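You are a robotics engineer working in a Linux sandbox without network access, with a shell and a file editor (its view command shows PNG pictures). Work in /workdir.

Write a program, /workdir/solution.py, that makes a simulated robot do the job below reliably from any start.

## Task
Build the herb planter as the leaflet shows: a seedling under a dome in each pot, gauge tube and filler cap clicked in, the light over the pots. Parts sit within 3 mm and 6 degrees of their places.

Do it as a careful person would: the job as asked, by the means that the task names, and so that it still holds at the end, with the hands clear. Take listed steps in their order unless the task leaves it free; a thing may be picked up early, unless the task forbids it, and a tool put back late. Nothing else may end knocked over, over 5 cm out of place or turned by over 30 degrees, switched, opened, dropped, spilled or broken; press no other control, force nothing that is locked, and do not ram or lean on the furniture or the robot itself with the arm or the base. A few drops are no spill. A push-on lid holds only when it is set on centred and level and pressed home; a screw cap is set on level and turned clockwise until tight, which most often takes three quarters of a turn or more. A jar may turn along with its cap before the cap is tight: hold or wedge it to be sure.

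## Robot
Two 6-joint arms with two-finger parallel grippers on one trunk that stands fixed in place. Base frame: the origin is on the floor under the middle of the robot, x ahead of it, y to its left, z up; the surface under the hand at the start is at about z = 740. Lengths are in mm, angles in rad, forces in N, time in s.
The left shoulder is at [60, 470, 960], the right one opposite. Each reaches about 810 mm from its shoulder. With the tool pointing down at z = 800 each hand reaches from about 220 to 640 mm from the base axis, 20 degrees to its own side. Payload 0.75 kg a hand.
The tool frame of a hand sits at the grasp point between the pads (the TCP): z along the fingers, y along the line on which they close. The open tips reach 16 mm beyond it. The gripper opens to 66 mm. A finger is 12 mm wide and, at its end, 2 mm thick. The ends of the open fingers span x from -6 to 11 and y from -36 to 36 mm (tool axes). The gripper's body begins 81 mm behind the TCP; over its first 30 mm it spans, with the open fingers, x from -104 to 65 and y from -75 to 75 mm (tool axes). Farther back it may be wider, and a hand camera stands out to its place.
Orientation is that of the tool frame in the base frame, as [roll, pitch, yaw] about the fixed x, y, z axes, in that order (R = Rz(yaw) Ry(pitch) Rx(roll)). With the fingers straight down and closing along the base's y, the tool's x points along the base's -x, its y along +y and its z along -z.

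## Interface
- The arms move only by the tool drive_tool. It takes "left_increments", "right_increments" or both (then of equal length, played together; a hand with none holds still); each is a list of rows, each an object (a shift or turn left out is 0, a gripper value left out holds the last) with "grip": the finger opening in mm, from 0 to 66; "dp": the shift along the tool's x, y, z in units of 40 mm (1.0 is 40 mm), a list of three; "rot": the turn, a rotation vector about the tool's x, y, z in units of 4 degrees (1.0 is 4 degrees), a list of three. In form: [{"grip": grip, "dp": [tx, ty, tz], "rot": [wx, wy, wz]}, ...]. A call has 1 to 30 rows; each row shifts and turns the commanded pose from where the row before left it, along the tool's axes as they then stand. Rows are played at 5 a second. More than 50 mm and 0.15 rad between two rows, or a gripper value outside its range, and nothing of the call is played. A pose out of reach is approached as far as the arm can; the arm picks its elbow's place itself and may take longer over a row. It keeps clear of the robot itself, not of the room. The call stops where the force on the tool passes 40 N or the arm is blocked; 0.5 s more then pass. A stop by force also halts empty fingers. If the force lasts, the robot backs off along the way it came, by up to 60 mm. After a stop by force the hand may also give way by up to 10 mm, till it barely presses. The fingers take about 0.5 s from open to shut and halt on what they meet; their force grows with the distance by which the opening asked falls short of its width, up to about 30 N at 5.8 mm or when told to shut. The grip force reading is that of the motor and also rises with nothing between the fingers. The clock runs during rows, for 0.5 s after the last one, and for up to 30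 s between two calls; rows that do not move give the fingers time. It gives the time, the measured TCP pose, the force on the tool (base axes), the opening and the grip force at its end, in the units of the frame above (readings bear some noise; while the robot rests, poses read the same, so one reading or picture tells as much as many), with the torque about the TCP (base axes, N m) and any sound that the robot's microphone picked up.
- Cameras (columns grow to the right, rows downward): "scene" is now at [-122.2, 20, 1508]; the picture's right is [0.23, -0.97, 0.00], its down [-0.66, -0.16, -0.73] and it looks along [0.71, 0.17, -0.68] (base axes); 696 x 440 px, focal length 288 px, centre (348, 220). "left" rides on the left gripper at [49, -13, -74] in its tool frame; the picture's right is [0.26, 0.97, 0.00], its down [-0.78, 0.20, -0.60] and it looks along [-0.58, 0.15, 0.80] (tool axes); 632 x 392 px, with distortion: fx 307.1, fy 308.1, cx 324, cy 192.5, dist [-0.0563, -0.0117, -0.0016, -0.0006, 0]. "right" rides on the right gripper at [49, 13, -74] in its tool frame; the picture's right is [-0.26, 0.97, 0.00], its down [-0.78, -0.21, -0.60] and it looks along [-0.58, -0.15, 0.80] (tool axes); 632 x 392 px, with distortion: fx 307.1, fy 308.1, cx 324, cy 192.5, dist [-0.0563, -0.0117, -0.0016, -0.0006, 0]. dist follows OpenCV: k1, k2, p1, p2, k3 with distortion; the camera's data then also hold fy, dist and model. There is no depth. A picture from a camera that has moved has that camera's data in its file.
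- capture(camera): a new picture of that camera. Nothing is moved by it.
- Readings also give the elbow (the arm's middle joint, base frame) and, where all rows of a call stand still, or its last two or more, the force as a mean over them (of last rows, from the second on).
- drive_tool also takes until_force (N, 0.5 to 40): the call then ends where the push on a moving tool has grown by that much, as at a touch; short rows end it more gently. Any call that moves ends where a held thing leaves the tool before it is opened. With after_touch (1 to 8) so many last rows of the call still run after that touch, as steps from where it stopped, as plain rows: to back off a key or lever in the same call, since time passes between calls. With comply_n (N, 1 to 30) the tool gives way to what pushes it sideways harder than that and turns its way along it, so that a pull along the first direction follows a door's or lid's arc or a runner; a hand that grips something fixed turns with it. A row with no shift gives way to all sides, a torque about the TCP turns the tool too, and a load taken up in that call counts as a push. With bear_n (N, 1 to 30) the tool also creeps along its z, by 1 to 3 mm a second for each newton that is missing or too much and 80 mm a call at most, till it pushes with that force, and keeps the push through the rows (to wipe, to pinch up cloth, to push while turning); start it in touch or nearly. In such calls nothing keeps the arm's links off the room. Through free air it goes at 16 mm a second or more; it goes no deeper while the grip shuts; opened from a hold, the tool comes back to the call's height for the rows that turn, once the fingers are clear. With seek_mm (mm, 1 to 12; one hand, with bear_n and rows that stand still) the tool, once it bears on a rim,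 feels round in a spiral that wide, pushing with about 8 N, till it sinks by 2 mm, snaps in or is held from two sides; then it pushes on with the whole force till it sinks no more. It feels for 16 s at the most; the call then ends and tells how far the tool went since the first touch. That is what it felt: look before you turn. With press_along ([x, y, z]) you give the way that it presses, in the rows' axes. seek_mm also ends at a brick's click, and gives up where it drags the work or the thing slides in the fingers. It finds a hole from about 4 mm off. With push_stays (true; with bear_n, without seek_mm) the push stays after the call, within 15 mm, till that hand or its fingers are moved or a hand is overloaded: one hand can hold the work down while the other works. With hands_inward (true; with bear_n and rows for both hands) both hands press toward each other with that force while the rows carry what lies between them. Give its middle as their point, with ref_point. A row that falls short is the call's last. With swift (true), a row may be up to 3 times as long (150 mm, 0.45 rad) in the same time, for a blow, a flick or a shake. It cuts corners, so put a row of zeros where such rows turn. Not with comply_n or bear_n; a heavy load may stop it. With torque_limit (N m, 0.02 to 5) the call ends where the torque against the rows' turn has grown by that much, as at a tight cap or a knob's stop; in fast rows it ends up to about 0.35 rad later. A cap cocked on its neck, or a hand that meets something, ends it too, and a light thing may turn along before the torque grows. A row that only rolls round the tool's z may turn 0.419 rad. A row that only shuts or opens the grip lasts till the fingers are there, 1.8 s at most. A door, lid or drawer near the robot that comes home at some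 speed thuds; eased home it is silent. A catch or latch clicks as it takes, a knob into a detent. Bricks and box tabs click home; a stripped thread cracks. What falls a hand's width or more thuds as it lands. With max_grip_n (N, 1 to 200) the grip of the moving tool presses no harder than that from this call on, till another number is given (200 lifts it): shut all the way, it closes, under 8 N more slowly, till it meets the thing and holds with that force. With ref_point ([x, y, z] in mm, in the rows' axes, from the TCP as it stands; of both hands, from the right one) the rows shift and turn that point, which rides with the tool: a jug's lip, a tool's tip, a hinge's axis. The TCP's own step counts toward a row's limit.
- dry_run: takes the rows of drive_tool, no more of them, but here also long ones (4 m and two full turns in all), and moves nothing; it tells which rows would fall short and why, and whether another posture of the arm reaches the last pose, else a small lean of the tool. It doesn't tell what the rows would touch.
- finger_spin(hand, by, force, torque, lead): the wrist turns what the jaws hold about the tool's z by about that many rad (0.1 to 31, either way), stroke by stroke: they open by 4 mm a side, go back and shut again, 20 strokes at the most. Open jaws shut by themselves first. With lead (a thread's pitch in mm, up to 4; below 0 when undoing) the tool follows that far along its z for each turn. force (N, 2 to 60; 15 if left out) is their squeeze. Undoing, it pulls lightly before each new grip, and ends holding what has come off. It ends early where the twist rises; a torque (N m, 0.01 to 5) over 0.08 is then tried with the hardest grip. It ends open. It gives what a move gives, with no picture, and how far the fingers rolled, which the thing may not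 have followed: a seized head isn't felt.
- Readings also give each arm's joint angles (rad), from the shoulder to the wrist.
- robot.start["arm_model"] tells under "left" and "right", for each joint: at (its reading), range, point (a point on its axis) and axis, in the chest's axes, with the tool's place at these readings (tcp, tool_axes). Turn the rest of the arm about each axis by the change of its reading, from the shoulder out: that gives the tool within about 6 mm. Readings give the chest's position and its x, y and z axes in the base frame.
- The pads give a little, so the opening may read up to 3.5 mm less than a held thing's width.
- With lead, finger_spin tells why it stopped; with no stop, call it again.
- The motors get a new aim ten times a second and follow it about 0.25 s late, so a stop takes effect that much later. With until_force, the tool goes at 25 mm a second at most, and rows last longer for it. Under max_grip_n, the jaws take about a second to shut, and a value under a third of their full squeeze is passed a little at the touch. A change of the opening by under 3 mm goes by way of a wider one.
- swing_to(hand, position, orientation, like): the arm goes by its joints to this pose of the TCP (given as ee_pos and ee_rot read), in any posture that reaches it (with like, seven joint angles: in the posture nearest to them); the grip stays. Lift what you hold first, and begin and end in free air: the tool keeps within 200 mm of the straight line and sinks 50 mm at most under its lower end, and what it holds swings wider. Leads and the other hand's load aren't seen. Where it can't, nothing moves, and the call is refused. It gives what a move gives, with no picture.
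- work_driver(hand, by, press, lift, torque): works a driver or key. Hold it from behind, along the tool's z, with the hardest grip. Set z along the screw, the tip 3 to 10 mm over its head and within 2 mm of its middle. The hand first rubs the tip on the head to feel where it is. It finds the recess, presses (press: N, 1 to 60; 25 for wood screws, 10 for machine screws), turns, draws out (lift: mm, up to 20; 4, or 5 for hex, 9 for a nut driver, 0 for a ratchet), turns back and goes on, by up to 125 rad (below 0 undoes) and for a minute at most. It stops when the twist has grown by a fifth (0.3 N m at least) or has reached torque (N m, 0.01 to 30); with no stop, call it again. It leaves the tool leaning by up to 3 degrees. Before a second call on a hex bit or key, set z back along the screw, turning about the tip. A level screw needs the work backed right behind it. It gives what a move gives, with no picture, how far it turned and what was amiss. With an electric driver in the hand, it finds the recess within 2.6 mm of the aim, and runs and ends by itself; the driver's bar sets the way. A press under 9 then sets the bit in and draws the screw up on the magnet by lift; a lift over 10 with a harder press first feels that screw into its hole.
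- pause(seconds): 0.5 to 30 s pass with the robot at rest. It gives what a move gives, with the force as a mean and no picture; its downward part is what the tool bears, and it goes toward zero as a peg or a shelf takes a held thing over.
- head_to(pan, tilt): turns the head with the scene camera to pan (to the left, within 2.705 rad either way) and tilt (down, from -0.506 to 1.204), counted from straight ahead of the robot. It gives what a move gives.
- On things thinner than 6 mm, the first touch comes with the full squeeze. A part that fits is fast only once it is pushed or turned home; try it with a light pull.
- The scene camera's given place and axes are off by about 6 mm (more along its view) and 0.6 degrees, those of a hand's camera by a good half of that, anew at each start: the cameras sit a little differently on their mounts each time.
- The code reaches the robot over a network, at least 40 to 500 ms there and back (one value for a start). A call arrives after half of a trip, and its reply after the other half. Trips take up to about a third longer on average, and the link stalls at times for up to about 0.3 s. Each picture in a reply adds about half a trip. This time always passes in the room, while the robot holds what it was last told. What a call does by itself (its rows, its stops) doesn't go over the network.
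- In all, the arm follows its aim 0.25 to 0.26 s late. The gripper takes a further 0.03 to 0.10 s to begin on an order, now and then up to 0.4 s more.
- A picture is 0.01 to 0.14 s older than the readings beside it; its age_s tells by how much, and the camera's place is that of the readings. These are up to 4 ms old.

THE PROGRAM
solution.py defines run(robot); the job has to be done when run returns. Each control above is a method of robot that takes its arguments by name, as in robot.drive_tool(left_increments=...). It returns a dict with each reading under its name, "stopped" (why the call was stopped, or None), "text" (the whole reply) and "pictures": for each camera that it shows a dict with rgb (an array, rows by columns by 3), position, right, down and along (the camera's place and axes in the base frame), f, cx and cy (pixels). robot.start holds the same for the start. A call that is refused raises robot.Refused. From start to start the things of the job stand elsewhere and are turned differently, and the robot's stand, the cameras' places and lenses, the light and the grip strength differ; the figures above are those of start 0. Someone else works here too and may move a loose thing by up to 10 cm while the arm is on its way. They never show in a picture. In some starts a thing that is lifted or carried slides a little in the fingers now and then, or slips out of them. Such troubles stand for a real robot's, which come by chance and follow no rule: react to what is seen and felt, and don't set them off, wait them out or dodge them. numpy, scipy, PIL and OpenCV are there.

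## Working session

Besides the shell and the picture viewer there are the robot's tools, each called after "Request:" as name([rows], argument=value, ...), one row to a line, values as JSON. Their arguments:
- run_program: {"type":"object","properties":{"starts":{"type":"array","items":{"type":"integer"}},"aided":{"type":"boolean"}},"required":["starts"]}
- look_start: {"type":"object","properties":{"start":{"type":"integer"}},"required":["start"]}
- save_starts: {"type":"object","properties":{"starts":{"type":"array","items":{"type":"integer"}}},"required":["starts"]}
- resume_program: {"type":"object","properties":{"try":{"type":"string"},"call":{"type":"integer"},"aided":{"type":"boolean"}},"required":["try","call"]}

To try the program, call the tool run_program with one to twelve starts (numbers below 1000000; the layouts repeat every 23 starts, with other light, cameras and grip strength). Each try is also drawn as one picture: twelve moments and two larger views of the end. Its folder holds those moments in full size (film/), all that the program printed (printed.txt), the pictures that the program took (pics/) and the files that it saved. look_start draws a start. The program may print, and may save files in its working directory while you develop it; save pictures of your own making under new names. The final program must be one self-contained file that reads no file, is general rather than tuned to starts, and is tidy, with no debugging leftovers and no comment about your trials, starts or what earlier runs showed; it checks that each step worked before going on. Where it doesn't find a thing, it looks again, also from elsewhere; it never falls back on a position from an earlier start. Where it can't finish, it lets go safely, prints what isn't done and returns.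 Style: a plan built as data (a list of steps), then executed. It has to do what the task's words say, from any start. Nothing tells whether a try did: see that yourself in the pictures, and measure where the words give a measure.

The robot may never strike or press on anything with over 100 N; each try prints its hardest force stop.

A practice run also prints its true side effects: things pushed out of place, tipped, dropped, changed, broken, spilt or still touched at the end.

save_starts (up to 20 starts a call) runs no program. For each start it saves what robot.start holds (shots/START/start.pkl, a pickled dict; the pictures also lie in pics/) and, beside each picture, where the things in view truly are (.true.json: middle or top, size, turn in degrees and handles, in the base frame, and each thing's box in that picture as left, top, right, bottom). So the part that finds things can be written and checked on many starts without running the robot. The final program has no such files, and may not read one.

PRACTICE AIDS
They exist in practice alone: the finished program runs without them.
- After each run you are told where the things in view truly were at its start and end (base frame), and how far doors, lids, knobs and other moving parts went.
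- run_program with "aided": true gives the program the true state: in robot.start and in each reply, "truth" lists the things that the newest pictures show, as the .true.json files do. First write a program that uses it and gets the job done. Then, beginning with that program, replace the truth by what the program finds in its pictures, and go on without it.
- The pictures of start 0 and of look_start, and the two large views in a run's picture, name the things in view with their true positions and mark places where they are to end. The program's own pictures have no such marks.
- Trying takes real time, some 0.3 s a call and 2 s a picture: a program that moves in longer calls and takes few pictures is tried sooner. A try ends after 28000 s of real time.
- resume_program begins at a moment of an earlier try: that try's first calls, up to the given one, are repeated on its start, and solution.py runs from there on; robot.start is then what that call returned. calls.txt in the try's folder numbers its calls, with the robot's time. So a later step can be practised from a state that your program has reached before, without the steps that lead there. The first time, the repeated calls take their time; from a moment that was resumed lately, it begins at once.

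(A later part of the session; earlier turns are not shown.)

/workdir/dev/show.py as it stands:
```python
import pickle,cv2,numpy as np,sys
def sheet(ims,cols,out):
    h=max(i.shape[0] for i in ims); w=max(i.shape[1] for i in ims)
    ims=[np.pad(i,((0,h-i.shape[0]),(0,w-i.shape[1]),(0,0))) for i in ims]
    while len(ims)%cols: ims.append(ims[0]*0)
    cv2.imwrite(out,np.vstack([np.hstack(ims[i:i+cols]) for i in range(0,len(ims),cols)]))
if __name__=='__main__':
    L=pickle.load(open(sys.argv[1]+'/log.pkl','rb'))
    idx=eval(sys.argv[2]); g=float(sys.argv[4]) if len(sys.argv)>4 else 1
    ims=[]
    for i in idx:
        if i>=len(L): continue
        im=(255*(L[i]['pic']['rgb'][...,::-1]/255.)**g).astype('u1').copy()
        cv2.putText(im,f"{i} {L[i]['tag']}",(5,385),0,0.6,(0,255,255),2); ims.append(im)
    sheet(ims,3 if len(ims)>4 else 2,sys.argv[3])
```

```bash
cd /workdir/dev; cat src/60_world.py src/25_parts.py src/00_head.py; cat harness.py stub.py
```

```text
# ---------------------------------------------------------------- the things on the table

# Ratings of a thing's edges that show it where it should be, or anywhere; and the sum with its likeness for a fallen one.
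SEEN, SURE, ALIKE = 0.55, 0.7, 2.1
FLOORS = {TRAY: 4.0, TROUGH: 4.3, DECK: PLATE}


def resting(thing, shift):
    """How far a thing at rest may be from a guess at its pose."""
    height, tilt = (3.0, 2.0) if thing.shape in (DECK, LAMP, LEAFLET) or tilt_of(thing.pose) > 0.1 else (0.3, 0.1)
    return spread_of(shift, height, tilt, shift / thing.shape.radius / DEG)


class World:
    """The things whose poses are known, those that were lost, those built in by name, and the table's outline."""

    def __init__(self):
        self.things, self.lost, self.built, self.corners = [], [], {}, None

    def all(self, *shapes):
        return [thing for thing in self.things if thing.shape in shapes]

    def first(self, shape):
        return next(iter(self.all(shape)), None)

    def loose(self, *shapes):
        return [thing for thing in self.all(*shapes) if thing not in self.built.values()]

    @property
    def base(self):
        """The part by which the planter is best seen."""
        return self.built.get("deck") or self.built["trough"]

    def without(self, thing):
        return [other for other in self.things if other is not thing]

    def lose(self, thing):
        """Notes that a thing has to be looked for. The planter stays an obstacle meanwhile."""
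        self.lost.append(thing)
        if thing not in self.built.values():
            self.things = self.without(thing)

    def move(self, thing, pose):
        """Gives a thing a new pose. What is built moves as one."""
        change = motion(step_of(pose @ invert(thing.pose)))
        for other in self.built.values() if thing in self.built.values() else [thing]:
            other.pose = change @ other.pose

    def refit(self, views, thing, shift, least=15):
        """Fits a resting thing's place and turn to pictures, if they show at least so much of its edges."""
        before = thing.pose
        turning = 0.01 if thing.shape.round and tilt_of(before) < 0.2 else shift / thing.shape.radius / DEG
        fit = best_fit(thing, views, self.things, spread_of(shift, 1.0, 0.15, turning))
        fit.step[[0, 1, 5] if fit.rating > SEEN and fit.seen > least else slice(None)] = 0
        fit.update()
        after, thing.pose = thing.pose, before
        self.move(thing, after)
        return fit

    def coloured(self, views, thing, *colours):
        """How well the pictures match a thing's marks of these colours; 0.5 if they show none of them."""
        matches = []
        for view, (colour, marks) in itertools.product(views, thing.shape.marks):
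            if colour in colours:
                points = carry(thing.pose, marks)
                matches += list(view.look_up(colour, view.project(points[view.shows(points, self.without(thing))])) / 255)
        return np.mean(matches or [0.5])

    def find_table(self, view):
        xs, ys = np.arange(100, 1000, 4), np.arange(-1000, 1000, 4)
        spots = lattice(xs, ys, [TABLE])
        blue = ndimage.binary_opening(view.look_up("blue", view.project(spots)).reshape(len(xs), len(ys)) > 160, iterations=2)
        labels = ndimage.label(ndimage.binary_dilation(blue, iterations=3))[0] * blue
        sizes = np.bincount(labels[blue])
        top = spots[(sizes > 0.05 * sizes.sum())[labels.ravel()], :2]
        self.corners = cv2.boxPoints(cv2.minAreaRect(top.astype(np.float32))).astype(float)

    def inland(self, points):
        """How far the points lie inside the table's edge."""
        sides = np.roll(self.corners, -1, 0) - self.corners
        normals = sides[:, ::-1] * (-1, 1) / np.linalg.norm(sides, axis=1)[:, None]
        return (points[..., :2] @ normals.T - (self.corners * normals).sum(1)).min(-1)

    def ground(self, spots, floors=FLOORS):
        """The spots, each at the height of the table or of the highest floor that covers it."""
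        spots = np.c_[spots[:, :2], np.full(len(spots), TABLE)]
        for thing in self.all(*floors):
            inside = (np.abs(carry(invert(thing.pose), spots)[:, :2]) < thing.shape.high[:2]).all(1)
            spots[inside, 2] = np.maximum(spots[inside, 2], thing.pose[2, 3] + FLOORS[thing.shape])
        return spots

    def spots(self, grain, margin=0.0, near=None, floors=FLOORS):
        """A grid of spots on the table, perhaps only those near a point."""
        spots = lattice(*(np.arange(low + grain / 2, high, grain) for low, high in zip(self.corners.min(0), self.corners.max(0))))
        spots = spots[self.inland(spots) > margin]
        return self.ground(spots if near is None else spots[np.linalg.norm(spots - near[:2], axis=1) < 170], floors)

    def overlaps(self, thing):
        """Whether a thing would stand where a known one does."""
        inner = carry(thing.pose, thing.shape.middle + 0.75 * (thing.shape.skin - thing.shape.middle))
        others = self.all(TRAY, TROUGH, LEAFLET) if thing.shape is TRAY else [other for other in self.things if other.shape is not TRAY]
        return any(other.distance(inner).min() < 0 or length(other.middle - thing.middle) < 25 for other in others if other is not thing)

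    def search(self, shape, views, count=1, fallen=False, near=None, bar=0.0):
        """Adds up to count more things of one shape that the views show; fallen ones may lie anyhow, also on the planter."""
        floors = () if shape is TRAY else FLOORS if fallen else (TRAY,)
        spots = self.spots(shape.grain, 0.6 * (shape.high - shape.middle)[:2].min(), near, floors)
        spots = spots[(np.linalg.norm(spots[:, None] - list(SHOULDER.values()), axis=2) < 930).any(1)]
        solid = [thing for thing in self.things if thing.shape not in floors]
        for thing in solid if shape.grain < 5 else self.all(TROUGH, LEAFLET, shape):
            spots = spots[thing.distance(spots + 10 * UP) > 5]
        areas = {view: view.unexplained(solid, self.all(*floors)) for view in views}
        rated, found, step = [], [], 0.7 * shape.grain
        for stance in shape.stances[:None if fallen else 1] if len(spots) else ():
            for pose in scan(shape, stance, views, areas, spots, count + 9):
                thing = Thing(shape, pose)
                fit = Fit(thing, resting(thing, 2 * shape.grain))
                snap(fit, views, np.array([0, 0, step / shape.radius, step, step, 0]), areas)
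                if not self.overlaps(fit.thing):
                    adjust(views, [fit], self.things, (4, 3, 2))
                    templates = [Template(view, fit.thing, areas[view]) for view in views]
                    rated.append((fit.rating + likeness(templates, np.eye(4)[None], 1.0)[0], fit))
        for merit, fit in sorted(rated, key=lambda pair: -pair[0]):
            log("candidate", shape.name, fit.thing.middle, round(tilt_of(fit.thing.pose) / DEG), "%.2f rating %.2f seen %.0f" % (merit, fit.rating, fit.seen))
            if merit > bar and fit.rating > SURE and fit.seen > 20 * bar and len(found) < count and not self.overlaps(fit.thing):
                found.append(fit.thing)
                self.things.append(fit.thing)

    def refine(self, views, reaches, shift=3.0):
        """Fits the cameras and all things to each other."""
        fits = [Fit(thing, resting(thing, shift)) for thing in self.things]
        adjust(views, fits, self.things, reaches, calibrate=True)
        return fits

    def turn_trough(self, views):
        """Settles at which end of the trough the float's well stands."""
        trough = self.first(TROUGH)
        poses, edges = (trough.pose, trough.pose @ turned(z=math.pi)), []
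        for trough.pose in poses:
            outlines = [Outline(view, trough, self.things).near((*GAUGE, 42), 20) for view in views]
            edges.append(sum(outline.measure(2).support()[0] for outline in outlines if len(outline.points)))
        trough.pose = poses[int(np.argmax(edges))]

    def calibrate(self, overview, views):
        """Finds the large things in the head's picture, and calibrates the arms on them."""
        self.find_table(overview)
        for shape in (TROUGH, LEAFLET, DECK, LAMP):
            self.search(shape, [overview])
        if not self.all(TROUGH):
            raise Trouble("the trough is not to be seen")
        shifts = []
        for calibration in dict.fromkeys(view.calibration for view in views):
            own = [view for view in views if view.calibration is calibration]
            find_mount(own)
            shifts.append(align(own, self.things))
        move = frame((*np.mean(shifts, 0), 0))
        for thing in self.things:
            thing.pose = move @ thing.pose
        overview.given = move @ overview.given
        overview.update()
        views = [overview, *views]
        self.refine(views, (14, 10, 7, 5), 15.0)
        self.turn_trough(views)
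        self.things = self.without(self.first(LEAFLET))
        self.refine(views, (5, 4, 3), 10.0)
        self.search(LEAFLET, views)
        self.refine(views, (5, 4, 3), 10.0)
        self.find_table(overview)

    def take_stock(self, views):
        """Finds the other things, the plain ones first, and betters the calibration with each group."""
        for group in ((TRAY,), (POT, SEEDLING), (CAP, FLOAT, POST, DOME, TUBE)):
            for shape in group:
                self.search(shape, views, STOCK[shape])
            fits = self.refine(views, (4, 3, 2))
        self.things = [fit.thing for fit in fits if fit.rating > SURE or fit.thing.shape is TROUGH]
        if self.missing():
            self.complete(views)
            self.refine(views, (4, 3, 2))
        if len(self.things) < sum(STOCK.values()) - 3:
            raise Trouble("several parts are not to be seen")
        self.built["trough"] = self.first(TROUGH)
        self.lost = [Thing(shape, self.base.pose) for shape in self.missing() if shape not in (TRAY, LEAFLET)]

    def missing(self):
        return [shape for shape, count in STOCK.items() if len(self.all(shape)) < count]

    def complete(self, views, near=None, bar=ALIKE):
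        """Looks for what is missing, also lying down or upside down."""
        for shape in self.missing():
            self.search(shape, views, STOCK[shape] - len(self.all(shape)), True, near, bar)

    def find_seated(self, views):
        """Takes up a lost part that lies in its seat, as built in if it sits right there."""
        for step in PLAN:
            if step.name not in self.built and step.on in self.built and step.shape in self.missing():
                thing = Thing(step.shape, None)
                rating, sits = self.fit_seated(views, step, thing)
                if rating > SURE + 0.1 * (step.shape is POT) and all(length(other.middle - thing.middle) > 15 for other in self.all(step.shape)):
                    self.things.append(thing)
                    self.built.update({step.name: thing} if sits else {})

    def fit_seated(self, views, step, thing):
        """Fits a part near its seat. Gives the rating, and whether the part sits there for all that the pictures show."""
        seat, fits = self.built[step.on].pose @ step.seat, []
        for spread in (spread_of(2, 2.5, 3, 2), spread_of(4, 6, 9, 4)):
            thing.pose = seat
            fits.append(best_fit(thing, views, self.things, spread))
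        fit = fits[1] if fits[1].rating > fits[0].rating + 0.08 else fits[0]
        fit.update()
        if self.coloured(views, thing, "green") < 0.3:
            return 0.0, False
        off = invert(seat) @ thing.pose
        near = length(off[:3, 3] * (1, 1, 0.5 if step.clicks else 0.8)) < 3.5 and tilt_of(off) < step.lean * DEG
        sits = fits[0].seen < 20 or (fit.rating > SEEN and near)
        if sits:
            thing.pose = seat
        return fit.rating, sits

    def find_planter(self, views):
        """Finds the planter again after it was moved, and tells whether the views show it."""
        base, rated = self.base, []
        before, areas = base.pose, {view: view.layer("open") for view in views}
        spots = self.spots(base.shape.grain / 2, near=base.middle) * (1, 1, 0) + before[2, 3] * UP
        for pose in [before] + scan(base.shape, np.eye(4), views, areas, spots, 4):
            self.move(base, upright(*pose[:3, 3], yaw_of(before) + wrapped(yaw_of(pose) - yaw_of(before), math.pi)))
            rated.append((self.refit(views, base, 12.0).rating, base.pose))
        rating, pose = max(rated, key=lambda pair: pair[0])
        self.move(base, pose if rating > SEEN else before)
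        return rating > SEEN

    def review(self, views, near, bar):
        """Drops the loose things that the views do not show where they were, and looks for all that is lost."""
        if self.base in self.lost and self.find_planter(views):
            self.lost = [thing for thing in self.lost if thing is not self.base]
        self.find_seated(views)
        fits = [Fit(thing, resting(thing, 3.0)) for thing in self.loose(*STOCK) if thing.shape not in (TRAY, LEAFLET)]
        adjust(views, fits, self.things, (4, 3, 2))
        for fit in fits:
            if fit.seen < 30 or fit.rating < SURE:
                fit.thing.pose = fit.guess
            if fit.seen > 30 and fit.rating < SEEN:
                self.lose(fit.thing)
        self.complete(views, near, bar)
        self.lost = [thing for thing in self.lost if thing is self.base or thing.shape in self.missing()]
# ---------------------------------------------------------------- the parts

HOLES = [(x, -22.0) for x in (-108.0, -36.0, 36.0, 108.0)]
GAUGE, FILLER, SOCKET = (112.0, 38.0), (-112.0, 38.0), (0.0, 40.0)
PLATE = 14.0

TROUGH = Shape(
    "trough",
    [block(0, 60, 149.9, 63.9, 8), block(4.3, 60, 147.1, 61.1, 5.2, hole=True),
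     disc(4.3, 42.5, 12.3, at=GAUGE), disc(4.3, 42.5, 9.4, at=GAUGE, hole=True)],
    [("green", np.r_[border(8, 140, 54), border(54, 145, 59)])], sharp=0.8, grain=18)
DECK = Shape(
    "deck",
    [block(9.5, PLATE, 150, 64, 9), *(disc(9.5, PLATE, 21.25, at=at, hole=True) for at in HOLES),
     disc(PLATE, 20.1, 12.8, at=GAUGE), disc(9.5, 20.1, 9.4, at=GAUGE, hole=True),
     disc(PLATE, 20.1, 16.3, at=FILLER), disc(9.5, 20.1, 12.85, at=FILLER, hole=True),
     block(PLATE, 38.5, 12.7, 12.7, at=SOCKET), block(PLATE, 38.5, 8.35, 8.35, at=SOCKET, hole=True)],
    [("white", np.r_[lattice(np.linspace(-140, 140, 9), (-54, 10), [PLATE]), lattice((-70, -40, 40, 70), (36, 54), [PLATE])]),
     ("not white", np.vstack([circle(PLATE - 2, 9, 3, at) for at in HOLES]))], grain=13)
POT = Shape(
    "pot",
    [disc(0, 42.7, 15.2, 20.9), disc(42.7, 53, 24.7), disc(2, 46, 13.5, 18.8, hole=True), disc(46, 53, 21.85, hole=True)],
    [("dark", np.r_[circle(8, 12), circle(30, 15), circle(48, 20)])], sharp=0.68, grain=4)
SEEDLING = Shape(
    "seedling", [disc(0, 56.3, 13.4, 16.2)],
    [("dark", np.r_[circle(6, 9), circle(25, 11)]), ("green", circle(67, 4))], grain=4, hidden=[disc(64, 71, 9)])
DOME = Shape(
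    "dome", [disc(0, 30.1, 20.8, 21.4), disc(30.1, 42.7, 21.4, 9.65)], [("pale", circle(20, 12))], clear=True)
TUBE = Shape(
    "gauge tube", [disc(0, 7.6, 8.9), disc(7.6, 10.1, 11.95), disc(10.1, 59.2, 8.5)],
    [("pale", np.r_[circle(9, 8, 4), circle(57, 3, 3)])], sharp=0.72,
    lines=[(z + side, 8.55) for z in (28.6, 40.6, 52.6) for side in (-0.5, 0.5)])
CAP = Shape("filler cap", [disc(0, 8, 12.2), disc(8, 18.3, 17.2)], [("orange", np.r_[circle(15, 13), circle(15, 4, 3)])])
FLOAT = Shape(
    "float", [disc(0, 23.3, 8.65), disc(23.3, 88.3, 2.75)],
    [("red", lattice([0], [0], np.linspace(44, 84, 6))), ("pale", circle(10, 4, 4))])
POST = Shape("post", [block(0, 130, 8, 8)], [("pale", lattice([0], [0], np.linspace(10, 125, 8)))], grain=4, period=90)
LAMP = Shape(
    "lamp",
    [block(0, 26.5, 12.8, 12.8), block(3, 13.1, 8.9, 17.3, at=(0, -30)), block(0, 13, 109.8, 14.75, at=(0, -62))],
    [("white", np.r_[lattice(np.linspace(-100, 100, 9), [-62], [13]), lattice([0], (-40, -26), [13]), circle(26, 6, 4)]),
     ("not white", lattice((-90, -50, 50, 90), (-90, -32), [0]))], grain=10)
TRAY = Shape(
    "tray", [block(0, 11.8, 161.8, 128.5, 12.4), block(4, 11.8, 159.8, 126.5, 10.4, hole=True)],
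    [("not blue", border(8, 148, 115)), ("blue", border(0, 176, 143))], sharp=0.62, grain=18, period=180)
LEAFLET = Shape(
    "leaflet", [block(0, 301, 0.4, 210.8)],
    [("not blue", lattice([0], np.linspace(-195, 195, 7), (15, 60))), ("not dark", lattice([0], np.linspace(0, -195, 6), [280])),
     ("blue", np.r_[lattice([0], (-230, 230), (15, 50, 90)), lattice([-20], np.linspace(-195, 195, 6), [-14])])],
    grain=14, period=70, hidden=[block(0, 296, 25, 205, at=(25, 0))])
LEAFLET.stances = [raised(turned(y=30.3 * DEG), 4.6)]
DECK.stances = TROUGH.stances = LAMP.stances = TRAY.stances = [np.eye(4)]
STOCK = {TROUGH: 1, LEAFLET: 1, DECK: 1, LAMP: 1, TRAY: 2, POT: 4, SEEDLING: 4, CAP: 1, FLOAT: 1, POST: 1, DOME: 4, TUBE: 1}
"""Builds the herb planter of the leaflet with two arms.

The robot surveys the table, calibrates its arms on what it sees, and then works through PLAN.
Every part is a small solid model that is fitted to the edges in the hand cameras' pictures: before
it is gripped, while it is held, and after it is set down. Lengths are in mm and angles in rad.
"""
import contextlib
import copy
import functools
import itertools
import math
import re
from collections import namedtuple

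import cv2
import numpy as np
from scipy import ndimage
from scipy.spatial.transform import Rotation

cv2.setNumThreads(1)

DEG = math.pi / 180
TABLE = 740.0
UP = np.array([0.0, 0.0, 1.0])


class Trouble(Exception):
    """Something did not go as planned, so the step has to be taken up anew."""
import os; os.environ['OMP_NUM_THREADS']=os.environ['OPENBLAS_NUM_THREADS']='1'
import sys,pickle,time,glob; sys.path.insert(0,'/workdir/dev')
import sol; from sol import *
np.set_printoptions(suppress=True,linewidth=200,precision=1)
def draw(view,things,scene,z=1.5):
    im=view.rgb[...,::-1].copy(); m=view.layer('open'); im[(m==0)&(cv2.dilate(m,np.ones((3,3)))>0)]=(255,0,255)
    im=cv2.resize(im,None,fx=z,fy=z,interpolation=cv2.INTER_CUBIC)
    for t in things:
        o=Outline(view,t,scene)
        if not len(o.points): continue
        o.measure(2); ok=(o.strength>0)&(abs(o.misses())<1.1)
        for u,k in zip((view.project(carry(t.pose,o.points))+.5)*z-.5,ok):
            cv2.circle(im,tuple(np.rint(u*8).astype(int).tolist()),8,(0,255,255) if k else (0,0,255),-1,cv2.LINE_AA,3)
    return im
CMD={}
class Rec:
    def __init__(s,robot,n=0):
        s.r=robot; s.start=robot.start; s.Refused=robot.Refused; s.n=n; s.truth={}; s.last=robot.start; s.file=open('trace.txt','w',buffering=1); s.pic=0; s.raw=[]
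    def log(s,*a): print(*a,file=s.file)
    def __getattr__(s,name):
        def call(**kw):
            d=getattr(s.r,name)(**kw); s.n+=1
            if name=='capture':
                s.pic=s.n; s.truth=d.get('truth'); s.log(s.n,'capture',kw['camera'])
            else:
                s.last=d; s.raw.append((s.n,name,kw,{k:v for k,v in d.items() if k not in ('pictures','truth')},CMD.get('c'))); side=kw.get('hand') or ('left' if 'left_increments' in kw else 'right'); rows=kw.get(side+'_increments',[])
                extra=[l for l in d['text'].split('\n') if not l.startswith(('left_','right_','clock','chest','head pan')) and 'joints allow' not in l]
                s.log(s.n,'%.0fs'%d['clock'],side[0],len(rows),{k:(np.round(v,2).tolist()) for k,v in kw.items() if not k.endswith('increments') and k!='hand'} or '',np.array(d[side+'_ee_pos']),'F',np.array(d[side+'_contact_force']),'gap',d[side+'_finger_gap'],d[side+'_grip_force'],' | '.join(extra))
            return d
        return call
REC=None
def log(*a):
    if REC and a[0]!='candidate': REC.log('   ',*a)
def save(b,name):
    r=b.robot; b.robot=None; b.head_poses=None
    for a in b.arms:
        a.robot=None
        if a.view: a.view.forget()
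    pickle.dump((b,r.n),open(f'cp_{name}.pkl'.replace(' ','_'),'wb')); b.robot=r
    for a in b.arms: a.robot=r
    pickle.dump(r.raw,open('raw.pkl','wb')); log('CHECKPOINT',name,r.n); pass
def begin(robot,resume=None):
    global REC
    REC=Rec(robot)
    if resume:
        b,REC.n=pickle.load(open(resume,'rb')); b.robot=REC
        if not hasattr(b,'sounds'): b.sounds=[('snap',b.world.built[n].pose[:3,3]) for n in ('filler cap','gauge tube') if n in b.world.built]
        for a in b.arms: a.robot=REC; a.sounds=b.sounds
    else: b=Builder(REC)
    return b
FITS={}
def dump(b,view,fit,tag):
    if not REC: return
    FITS.setdefault(REC.pic,[]).append(fit.thing)
    cv2.imwrite(f'v{REC.pic:04d}.jpg',draw(view,FITS[REC.pic],b.world.things))
    layers=view.layers; view.layers={}; pickle.dump((view,[(t.shape.name,t.pose) for t in b.world.things]),open(f'v{REC.pic:04d}.pkl','wb')); view.layers=layers
    t=fit.thing; tr=[x for x in REC.truth or [] if t.shape.name.split()[-1]==x['name'].split()[-1] or (t.shape is LAMP and x['name']=='grow light')]
    e=min((t.middle-x['centre'] for x in tr),key=length,default='')
    log(tag,t.shape.name,'step',fit.step[:3]/DEG,fit.step[3:],'doubt',fit.doubt[:3]/DEG,fit.doubt[3:],'rating %.2f seen %.0f'%(fit.rating,fit.seen),'vs truth',e)
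def wrap(cls,name,after):
    f=getattr(cls,name)
    def g(*a,**k):
        r=f(*a,**k); after(r,*a,**k); return r
    setattr(cls,name,g)
class B: pass
def _refit(fit,w,views,*a,**k):
    b=B(); b.world=w; dump(b,views[-1],fit,'refit')
wrap(World,'refit',_refit)
def _review(r,w,views,*a,**k):
    if not REC: return
    cv2.imwrite(f'v{REC.pic:04d}.jpg',draw(views[-1],w.things,w.things))
    log('reviewed; lost',[t.shape.name for t in w.lost],'missing',[s.name for s in w.missing()],'not upright',[(t.shape.name,t.middle.round().tolist(),round(tilt_of(t.pose)/DEG)) for t in w.things if tilt_of(t.pose)>.1 and t.shape is not LEAFLET])
wrap(World,'review',_review)
_rev=World.review
def review(w,views,*a):
    for v in views: v.forget()
    pickle.dump((w,views,a),open(f'review{REC.pic:04d}.pkl','wb')); return _rev(w,views,*a)
World.review=review
wrap(Builder,'fit_load',lambda fit,b,arm,view,*a,**k:dump(b,view,fit,'load'))
wrap(Arm,'nudge',lambda r,arm,pose,h:log('miss',arm.miss(raised(pose,h)),turn_of(arm.pose@invert(pose))/DEG))
_drive=Arm.drive
def drive(arm,*a,**k):
    CMD['c']=arm.command; return _drive(arm,*a,**k)
Arm.drive=drive
def show_route(r):
    t=r.start@r.grasp; e=r.end@r.grasp
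    log('route %.1f'%r.cost,r.thing.shape.name,r.final,r.arm.side,'tilt %.0f'%(math.acos(-r.grasp[2,2])/DEG),'q',inverse(r.arm.side,t).round(2).tolist(),inverse(r.arm.side,e).round(2).tolist())
SH={s.name:s for s in STOCK}
def _shape(n): return SH[n]
Shape.__reduce__=lambda s:(_shape,(s.name,))
SH['footprint']=FOOTPRINT
sol.log,sol.dump,sol.show_route=log,dump,show_route

def _seated(r,w,views,step,thing,*a):
    log('verdict',step.name,'rating %.2f'%r[0],r[1])
wrap(World,'fit_seated',_seated)
_bf=sol.best_fit
def best_fit(thing,views,scene,spread,anchor=None):
    fit=_bf(thing,views,scene,spread,anchor); who=sys._getframe(1).f_code.co_name
    if who in ('fit_seated','fit_lean'):
        b=B(); b.world=B(); b.world.things=scene; dump(b,views[-1],fit,who)
    return fit
sol.best_fit=best_fit
_work=Builder.work
class Stop(Exception): pass
UNTIL=[None]
def work(b,move,*a):
    name=a[0].name if a else move.__name__
    if a and b.done(a[0]): return True
    r=_work(b,move,*a)
    if r: save(b,name)
    else: log('FAILED',name); print('FAILED',name)
    if name==UNTIL[0]: raise Stop
    return r
Builder.work=work
def finish(b,site=False,until=None):
    UNTIL[0]=until
    try:
        if site: b.work(b.site_trough)
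        b.build()
    except Stop: pass
    b.work(b.withdraw); print('undone',b.undone(),'cpu %.0f'%time.process_time())
def whole(robot,until=None):
    b=begin(robot)
    if b.work(b.survey): finish(b,True,until)
def resume(robot,run,name,until=None):
    finish(begin(robot,glob.glob(f'/workdir/runs/{run}*/cp_{name}.pkl')[0]),name=='survey',until)
import fcntl,ctypes,gc
def locked(name):
    f0=getattr(World,name)
    def g(w,*a):
        files=[open(f'/tmp/survey{k}.lock','w') for k in range(3)]; got=None
        with open('/tmp/surveyq.lock','w') as q:
            fcntl.flock(q,fcntl.LOCK_EX)
            while got is None:
                for f in files:
                    try: fcntl.flock(f,fcntl.LOCK_EX|fcntl.LOCK_NB); got=f; break
                    except OSError: pass
                else:
                    import select; select.select([],[],[],1.0)
        try: return f0(w,*a)
        finally:
            for v in [*a[:-1],*a[-1]]: v.forget()
            gc.collect(); ctypes.CDLL('libc.so.6').malloc_trim(0)
            for f in files: f.close()
    setattr(World,name,g)
locked('calibrate'); locked('take_stock')
import sys; sys.path.insert(0,'/workdir/dev')
from harness import *
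def run(robot):
    whole(robot)
```

```bash
cd /workdir/runs/037_start109; ls; cat printed.txt; ls film pics | head -80; cut -c1-220 calls.txt | tail -100
```

```text
calls.txt
film
film.png
pics
printed.txt
solution.py
Trying again, since the trough is not where it was.
The pot is nowhere to be seen.
The pot is nowhere to be seen.
Not done: deck, float, filler cap, gauge tube, pot 1, pot 2, pot 3, pot 4, seedling 1, seedling 2, seedling 3, seedling 4, dome 1, dome 2, dome 3, dome 4, post, lamp
film:
00_0s.png
01_34s.png
02_74s.png
03_155s.png
04_234s.png
05_339s.png
06_424s.png
07_594s.png
08_822s.png
09_1024s.png
10_1207s.png
11_1362s.png

pics:
000_left.json
000_left.png
000_right.json
000_right.png
000_scene.json
000_scene.png
005_scene.json
005_scene.png
007_right.json
007_right.png
010_right.json
010_right.png
013_right.json
013_right.png
015_right.json
015_right.png
018_right.json
018_right.png
020_right.json
020_right.png
023_right.json
023_right.png
025_right.json
025_right.png
028_right.json
028_right.png
030_right.json
030_right.png
034_left.json
034_left.png
037_left.json
037_left.png
039_left.json
039_left.png
042_left.json
042_left.png
044_left.json
044_left.png
047_left.json
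047_left.png
049_left.json
049_left.png
052_left.json
052_left.png
056_left.json
056_left.png
059_left.json
059_left.png
070_left.json
070_left.png
081_left.json
081_left.png
084_left.json
084_left.png
089_left.json
089_left.png
091_left.json
091_left.png
093_left.json
093_left.png
097_right.json
097_right.png
099_right.json
099_right.png
102_right.json
487 1137.0 s capture
488 1141.8 s drive_tool
489 1141.9 s capture
490 1148.1 s drive_tool
491 1153.3 s drive_tool
492 1153.3 s capture
493 1155.2 s drive_tool
494 1155.2 s capture
495 1159.5 s drive_tool
496 1159.5 s capture
497 1165.8 s drive_tool
498 1169.8 s drive_tool
499 1169.8 s capture
500 1173.6 s drive_tool
501 1173.7 s capture
502 1179.1 s drive_tool
503 1179.2 s capture
504 1184.0 s drive_tool
505 1187.9 s drive_tool
506 1193.5 s drive_tool
507 1193.5 s capture
508 1197.4 s drive_tool
509 1197.4 s capture
510 1201.2 s drive_tool
511 1201.3 s capture
512 1207.0 s drive_tool
513 1212.0 s drive_tool
514 1212.0 s capture
515 1214.2 s drive_tool
516 1214.3 s capture
517 1216.5 s drive_tool
518 1216.6 s capture
519 1222.0 s drive_tool
520 1227.2 s drive_tool
521 1227.2 s capture
522 1231.0 s drive_tool
523 1231.1 s capture
524 1233.3 s drive_tool
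525 1233.4 s capture
526 1239.1 s drive_tool
527 1239.2 s capture
528 1242.0 s drive_tool
529 1242.1 s capture
530 1244.5 s drive_tool
531 1244.6 s capture
532 1250.4 s drive_tool
533 1253.5 s drive_tool
534 1253.6 s capture
535 1257.4 s drive_tool
536 1257.4 s capture
537 1261.3 s drive_tool
538 1261.3 s capture
539 1266.3 s drive_tool
540 1266.3 s capture
541 1269.1 s drive_tool
542 1269.2 s capture
543 1271.0 s drive_tool
544 1271.0 s capture
545 1275.6 s drive_tool
546 1275.6 s capture
547 1278.8 s drive_tool
548 1278.9 s capture
549 1282.7 s drive_tool
550 1282.7 s capture
551 1287.8 s drive_tool
552 1292.0 s drive_tool
553 1292.1 s capture
554 1294.7 s drive_tool
555 1294.7 s capture
556 1296.6 s drive_tool
557 1296.6 s capture
558 1302.8 s drive_tool
559 1302.9 s capture
560 1306.7 s drive_tool
561 1306.7 s capture
562 1310.6 s drive_tool
563 1310.6 s capture
564 1318.3 s drive_tool
565 1318.3 s capture
566 1322.1 s drive_tool
567 1322.2 s capture
568 1326.0 s drive_tool
569 1326.0 s capture
570 1330.2 s drive_tool
571 1334.2 s drive_tool
572 1334.3 s capture
573 1337.2 s drive_tool
574 1337.3 s capture
575 1340.1 s drive_tool
576 1340.1 s capture
577 1344.4 s drive_tool
578 1348.2 s drive_tool
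579 1348.2 s capture
580 1350.8 s drive_tool
581 1350.9 s capture
582 1353.7 s drive_tool
583 1353.7 s capture
584 1357.0 s drive_tool
585 1357.8 s swing_to
586 1361.8 s drive_tool
```

View /workdir/runs/037_start109/film.png

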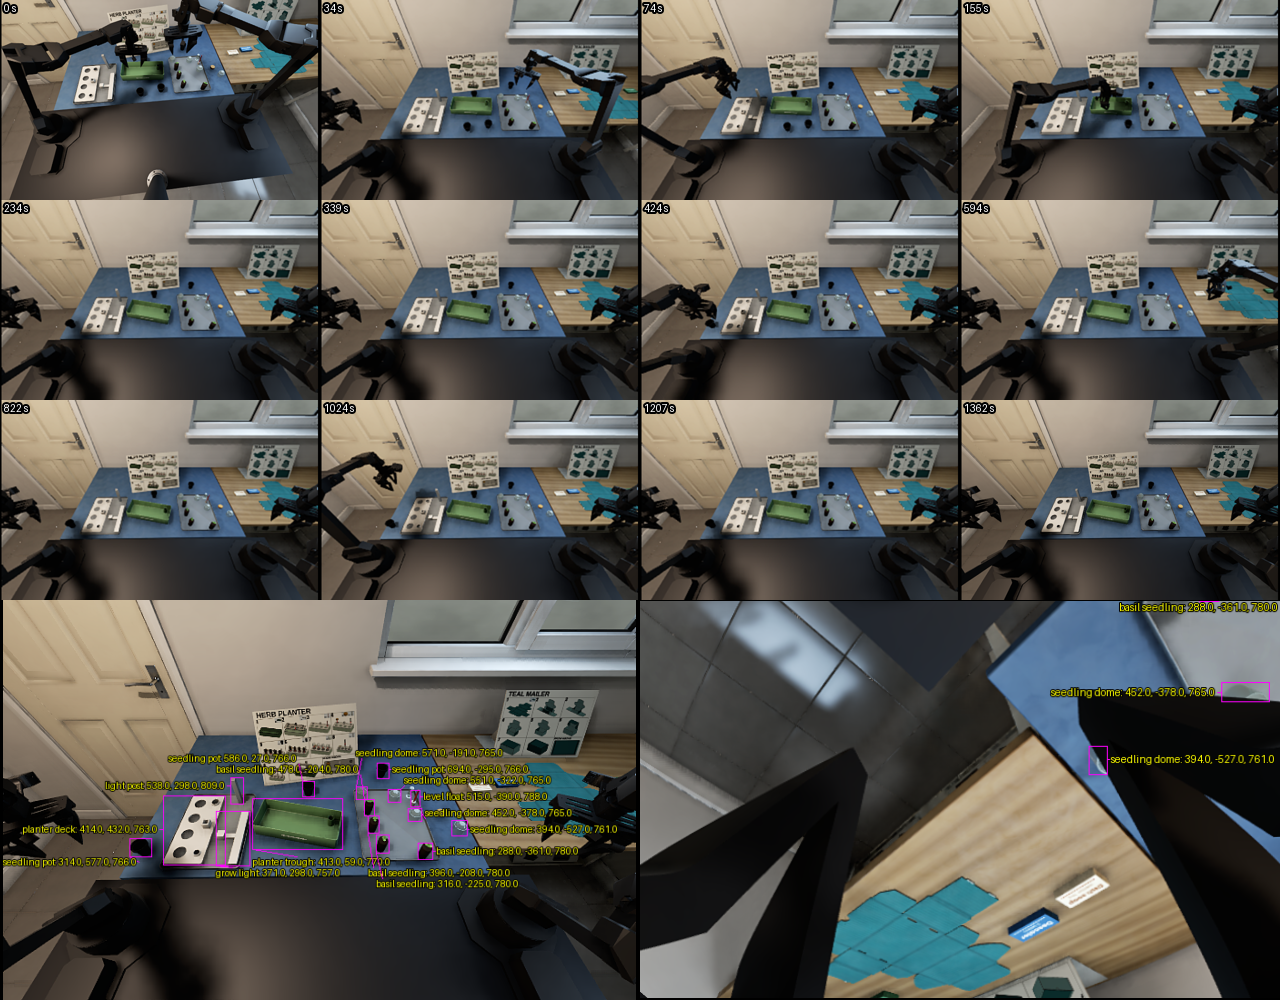

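```bash
cd /workdir/runs/037_start109; sed -n 50,135p calls.txt | tr '\n' ';'; cat ../../dev/sm.sh ../../dev/tr.sh ../../dev/vs.py ../../dev/ends.py
```

```text
50 121.2 s drive_tool;51 122.6 s drive_tool;52 125.0 s drive_tool;53 129.3 s drive_tool;54 133.4 s drive_tool;55 133.5 s capture;56 136.1 s drive_tool;57 137.6 s drive_tool;58 140.0 s drive_tool;59 141.5 s drive_tool;60 143.5 s drive_tool;61 145.4 s drive_tool;62 146.2 s swing_to;63 154.9 s drive_tool;64 155.0 s capture;65 157.2 s drive_tool;66 159.1 s drive_tool;67 159.2 s capture;68 162.1 s drive_tool;69 162.9 s swing_to;70 165.4 s drive_tool;71 165.4 s capture;72 167.7 s drive_tool;73 167.7 s capture;74 170.5 s drive_tool;75 170.6 s capture;76 181.8 s drive_tool;77 186.6 s drive_tool;78 186.6 s capture;79 190.4 s drive_tool;80 190.5 s capture;81 194.3 s drive_tool;82 194.4 s capture;83 200.6 s drive_tool;84 200.7 s capture;85 203.9 s drive_tool;86 204.0 s capture;87 207.8 s drive_tool;88 207.8 s capture;89 214.7 s drive_tool;90 220.7 s drive_tool;91 220.7 s capture;92 223.0 s drive_tool;93 223.0 s capture;94 228.5 s drive_tool;95 228.5 s capture;96 233.9 s drive_tool;97 238.5 s drive_tool;98 238.6 s capture;99 241.8 s drive_tool;100 241.8 s capture;101 244.6 s drive_tool;102 244.7 s capture;103 251.7 s drive_tool;104 251.7 s capture;105 254.4 s drive_tool;106 254.5 s capture;107 259.3 s drive_tool;108 259.4 s capture;109 265.6 s drive_tool;110 270.8 s drive_tool;111 270.8 s capture;112 272.6 s drive_tool;113 272.7 s capture;114 277.0 s drive_tool;115 277.0 s capture;116 283.1 s drive_tool;117 287.1 s drive_tool;118 287.1 s capture;119 290.3 s drive_tool;120 290.4 s capture;121 296.4 s drive_tool;122 296.5 s capture;123 301.3 s drive_tool;124 305.3 s drive_tool;125 310.9 s drive_tool;126 310.9 s capture;127 314.7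 s drive_tool;128 314.8 s capture;129 318.6 s drive_tool;130 318.6 s capture;131 324.4 s drive_tool;132 329.4 s drive_tool;133 329.4 s capture;134 331.7 s drive_tool;135 331.7 s capture;#!/bin/bash
# sm.sh RUN : short summary of each start of a run
for d in /workdir/runs/$1*; do echo "== $(basename $d) $(grep -E '^[0-9]+ [0-9]+s' $d/trace.txt | tail -1 | cut -d' ' -f1,2) $(tail -1 $d/printed.txt | cut -c1-150)"
awk '/^[0-9]/{n=$1} /CHECKPOINT/{last=$2$3; if (t>1) printf "  [%s touches %d]\n", last, t; t=0} /touched/{t++} /TROUBLE|FAILED|reviewed|stopped|False$|heard: [^s]/{print "  " n, "after " last ":", $0}' $d/trace.txt | tr -s ' ' | cut -c1-${2:-220}; done
#!/bin/bash
# tr.sh RUN from to
f=$(ls -d /workdir/runs/$1*|head -1)/trace.txt
awk -v a=$2 -v b=$3 '/^[0-9]/{n=$1} n>=a&&n<=b' $f | sed 's/stops so far: [0-9]*, the hardest at [0-9]* N//; s/(the readings are from after the stop)//; s/press_along/pa/' | awk '/^    miss/{printf " %s",$0; next}{printf "\n%s",$0}END{print ""}' | tr -s ' ' | cut -c1-${4:-330}
import sys,cv2,glob
from show import sheet
run=glob.glob(f'/workdir/runs/{sys.argv[1]}*')[0]
ims=[]
for n in sys.argv[2:]:
    im=cv2.imread(f'{run}/v{int(n):04d}.jpg'); im=cv2.resize(im,None,fx=.78,fy=.78,interpolation=cv2.INTER_AREA) if len(sys.argv)>4 else im; cv2.putText(im,n,(5,20),0,.7,(0,255,0),2); ims.append(im)
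sheet(ims,2 if len(ims)>2 else 1,'/tmp/v.png')
import sys,glob,cv2,numpy as np
from show import sheet
ims=[]
for d in sorted(glob.glob(f'/workdir/runs/{sys.argv[1]}*')):
    im=cv2.imread(d+'/film.png'); h,w=im.shape[:2]
    f=sorted(glob.glob(d+'/film/*.png'))[-1]; im=cv2.imread(f)
    im=cv2.resize(im,(480,int(480*im.shape[0]/im.shape[1])),interpolation=cv2.INTER_AREA); cv2.putText(im,d.split('/')[-1],(5,20),0,.6,(0,255,0),2); ims.append(im)
sheet(ims,4,'/tmp/v.png')
```

```bash
cd /workdir/runs/037_start109; ls pics/*.png | head -50 | xargs -n1 basename | tr '\n' ' '; cd /workdir/dev; cat show.py; python - <<'E'
import cv2
from show import sheet
d='/workdir/runs/037_start109/'
ims=[]
for f in ['film/03_155s.png','film/04_234s.png','pics/081_left.png','pics/084_left.png','pics/089_left.png','pics/091_left.png']:
    im=cv2.imread(d+f); im=cv2.resize(im,(696,440)); cv2.putText(im,f,(5,20),0,.6,(0,255,0),2); ims.append(im)
sheet(ims,2,'/tmp/v.png')
E
```

```text
000_left.png 000_right.png 000_scene.png 005_scene.png 007_right.png 010_right.png 013_right.png 015_right.png 018_right.png 020_right.png 023_right.png 025_right.png 028_right.png 030_right.png 034_left.png 037_left.png 039_left.png 042_left.png 044_left.png 047_left.png 049_left.png 052_left.png 056_left.png 059_left.png 070_left.png 081_left.png 084_left.png 089_left.png 091_left.png 093_left.png 097_right.png 099_right.png 102_right.png 104_right.png 106_right.png 109_right.png 113_left.png 115_left.png 117_left.png 121_right.png 123_right.png 125_right.png 128_right.png 130_right.png 132_right.png 136_left.png 138_left.png 140_left.png 144_right.png 146_right.png import pickle,cv2,numpy as np,sys
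def sheet(ims,cols,out):
    h=max(i.shape[0] for i in ims); w=max(i.shape[1] for i in ims)
    ims=[np.pad(i,((0,h-i.shape[0]),(0,w-i.shape[1]),(0,0))) for i in ims]
    while len(ims)%cols: ims.append(ims[0]*0)
    cv2.imwrite(out,np.vstack([np.hstack(ims[i:i+cols]) for i in range(0,len(ims),cols)]))
if __name__=='__main__':
    L=pickle.load(open(sys.argv[1]+'/log.pkl','rb'))
    idx=eval(sys.argv[2]); g=float(sys.argv[4]) if len(sys.argv)>4 else 1
    ims=[]
    for i in idx:
        if i>=len(L): continue
        im=(255*(L[i]['pic']['rgb'][...,::-1]/255.)**g).astype('u1').copy()
        cv2.putText(im,f"{i} {L[i]['tag']}",(5,385),0,0.6,(0,255,255),2); ims.append(im)
    sheet(ims,3 if len(ims)>4 else 2,sys.argv[3])
```

View /tmp/v.png

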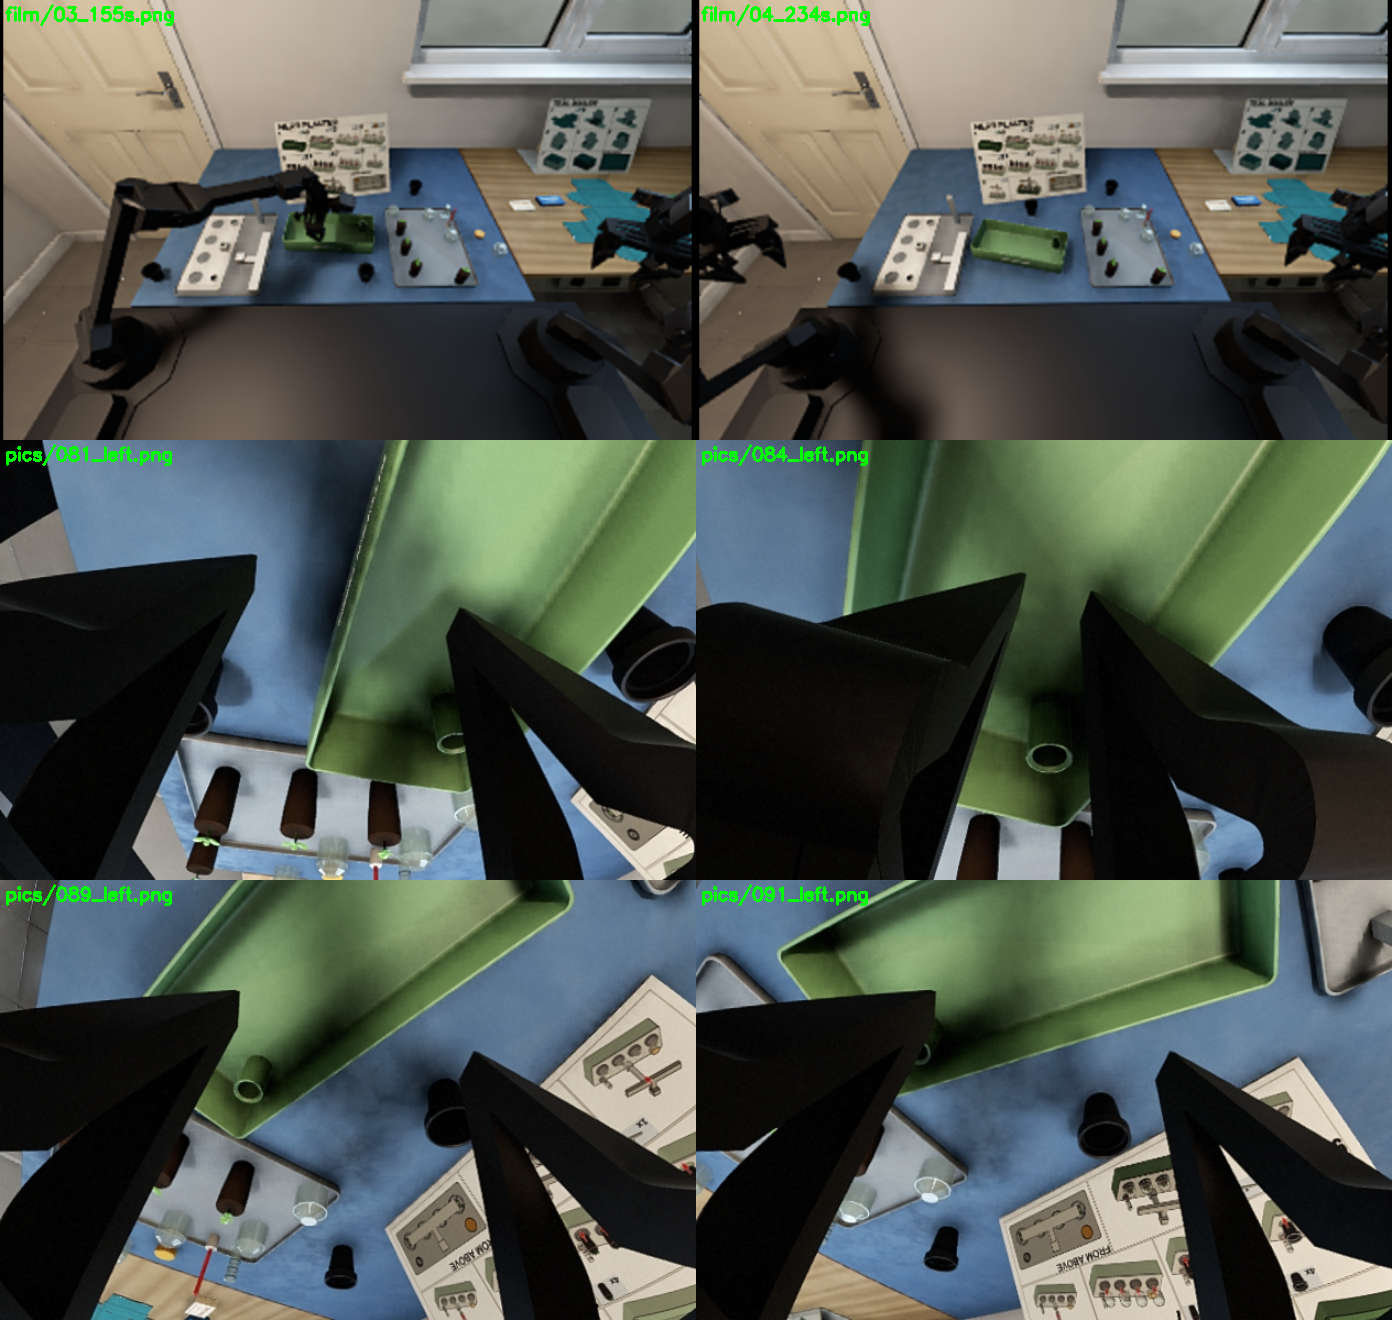

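```bash
cd /workdir/dev; python - <<'E'
import cv2,glob
from show import sheet
d='/workdir/runs/037_start109/'
ims=[]
for f in ['pics/070_left.png','pics/093_left.png','pics/097_right.png','pics/099_right.png','pics/102_right.png','pics/104_right.png','pics/106_right.png','pics/109_right.png','pics/113_left.png']:
    im=cv2.imread(d+f); im=(255*(im/255.)**.7).astype('u1'); im=cv2.resize(im,(560,348)); cv2.putText(im,f,(5,20),0,.6,(0,255,0),2); ims.append(im)
sheet(ims,3,'/tmp/v.png')
E
head -52 /workdir/runs/037_start109/calls.txt | tr '\n' ';'
```

```text
1 3.8 s drive_tool;2 8.5 s drive_tool;3 9.7 s head_to;4 9.7 s capture;5 14.7 s drive_tool;6 14.8 s capture;7 18.2 s drive_tool;8 18.2 s capture;9 21.0 s drive_tool;10 21.1 s capture;11 24.2 s drive_tool;12 24.3 s capture;13 26.5 s drive_tool;14 26.5 s capture;15 29.7 s drive_tool;16 29.8 s capture;17 34.2 s drive_tool;18 34.2 s capture;19 37.8 s drive_tool;20 37.9 s capture;21 41.3 s drive_tool;22 41.3 s capture;23 45.3 s drive_tool;24 45.3 s capture;25 48.4 s drive_tool;26 52.2 s drive_tool;27 52.2 s capture;28 54.4 s drive_tool;29 54.5 s capture;30 57.7 s drive_tool;31 57.7 s capture;32 61.1 s drive_tool;33 61.2 s capture;34 65.4 s drive_tool;35 65.4 s capture;36 69.0 s drive_tool;37 69.1 s capture;38 71.0 s drive_tool;39 71.1 s capture;40 74.1 s drive_tool;41 74.1 s capture;42 77.3 s drive_tool;43 112.3 s drive_tool;44 112.3 s capture;45 114.5 s drive_tool;46 116.3 s drive_tool;47 116.3 s capture;48 118.3 s drive_tool;49 119.9 s drive_tool;50 121.2 s drive_tool;51 122.6 s drive_tool;52 125.0 s drive_tool;
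```

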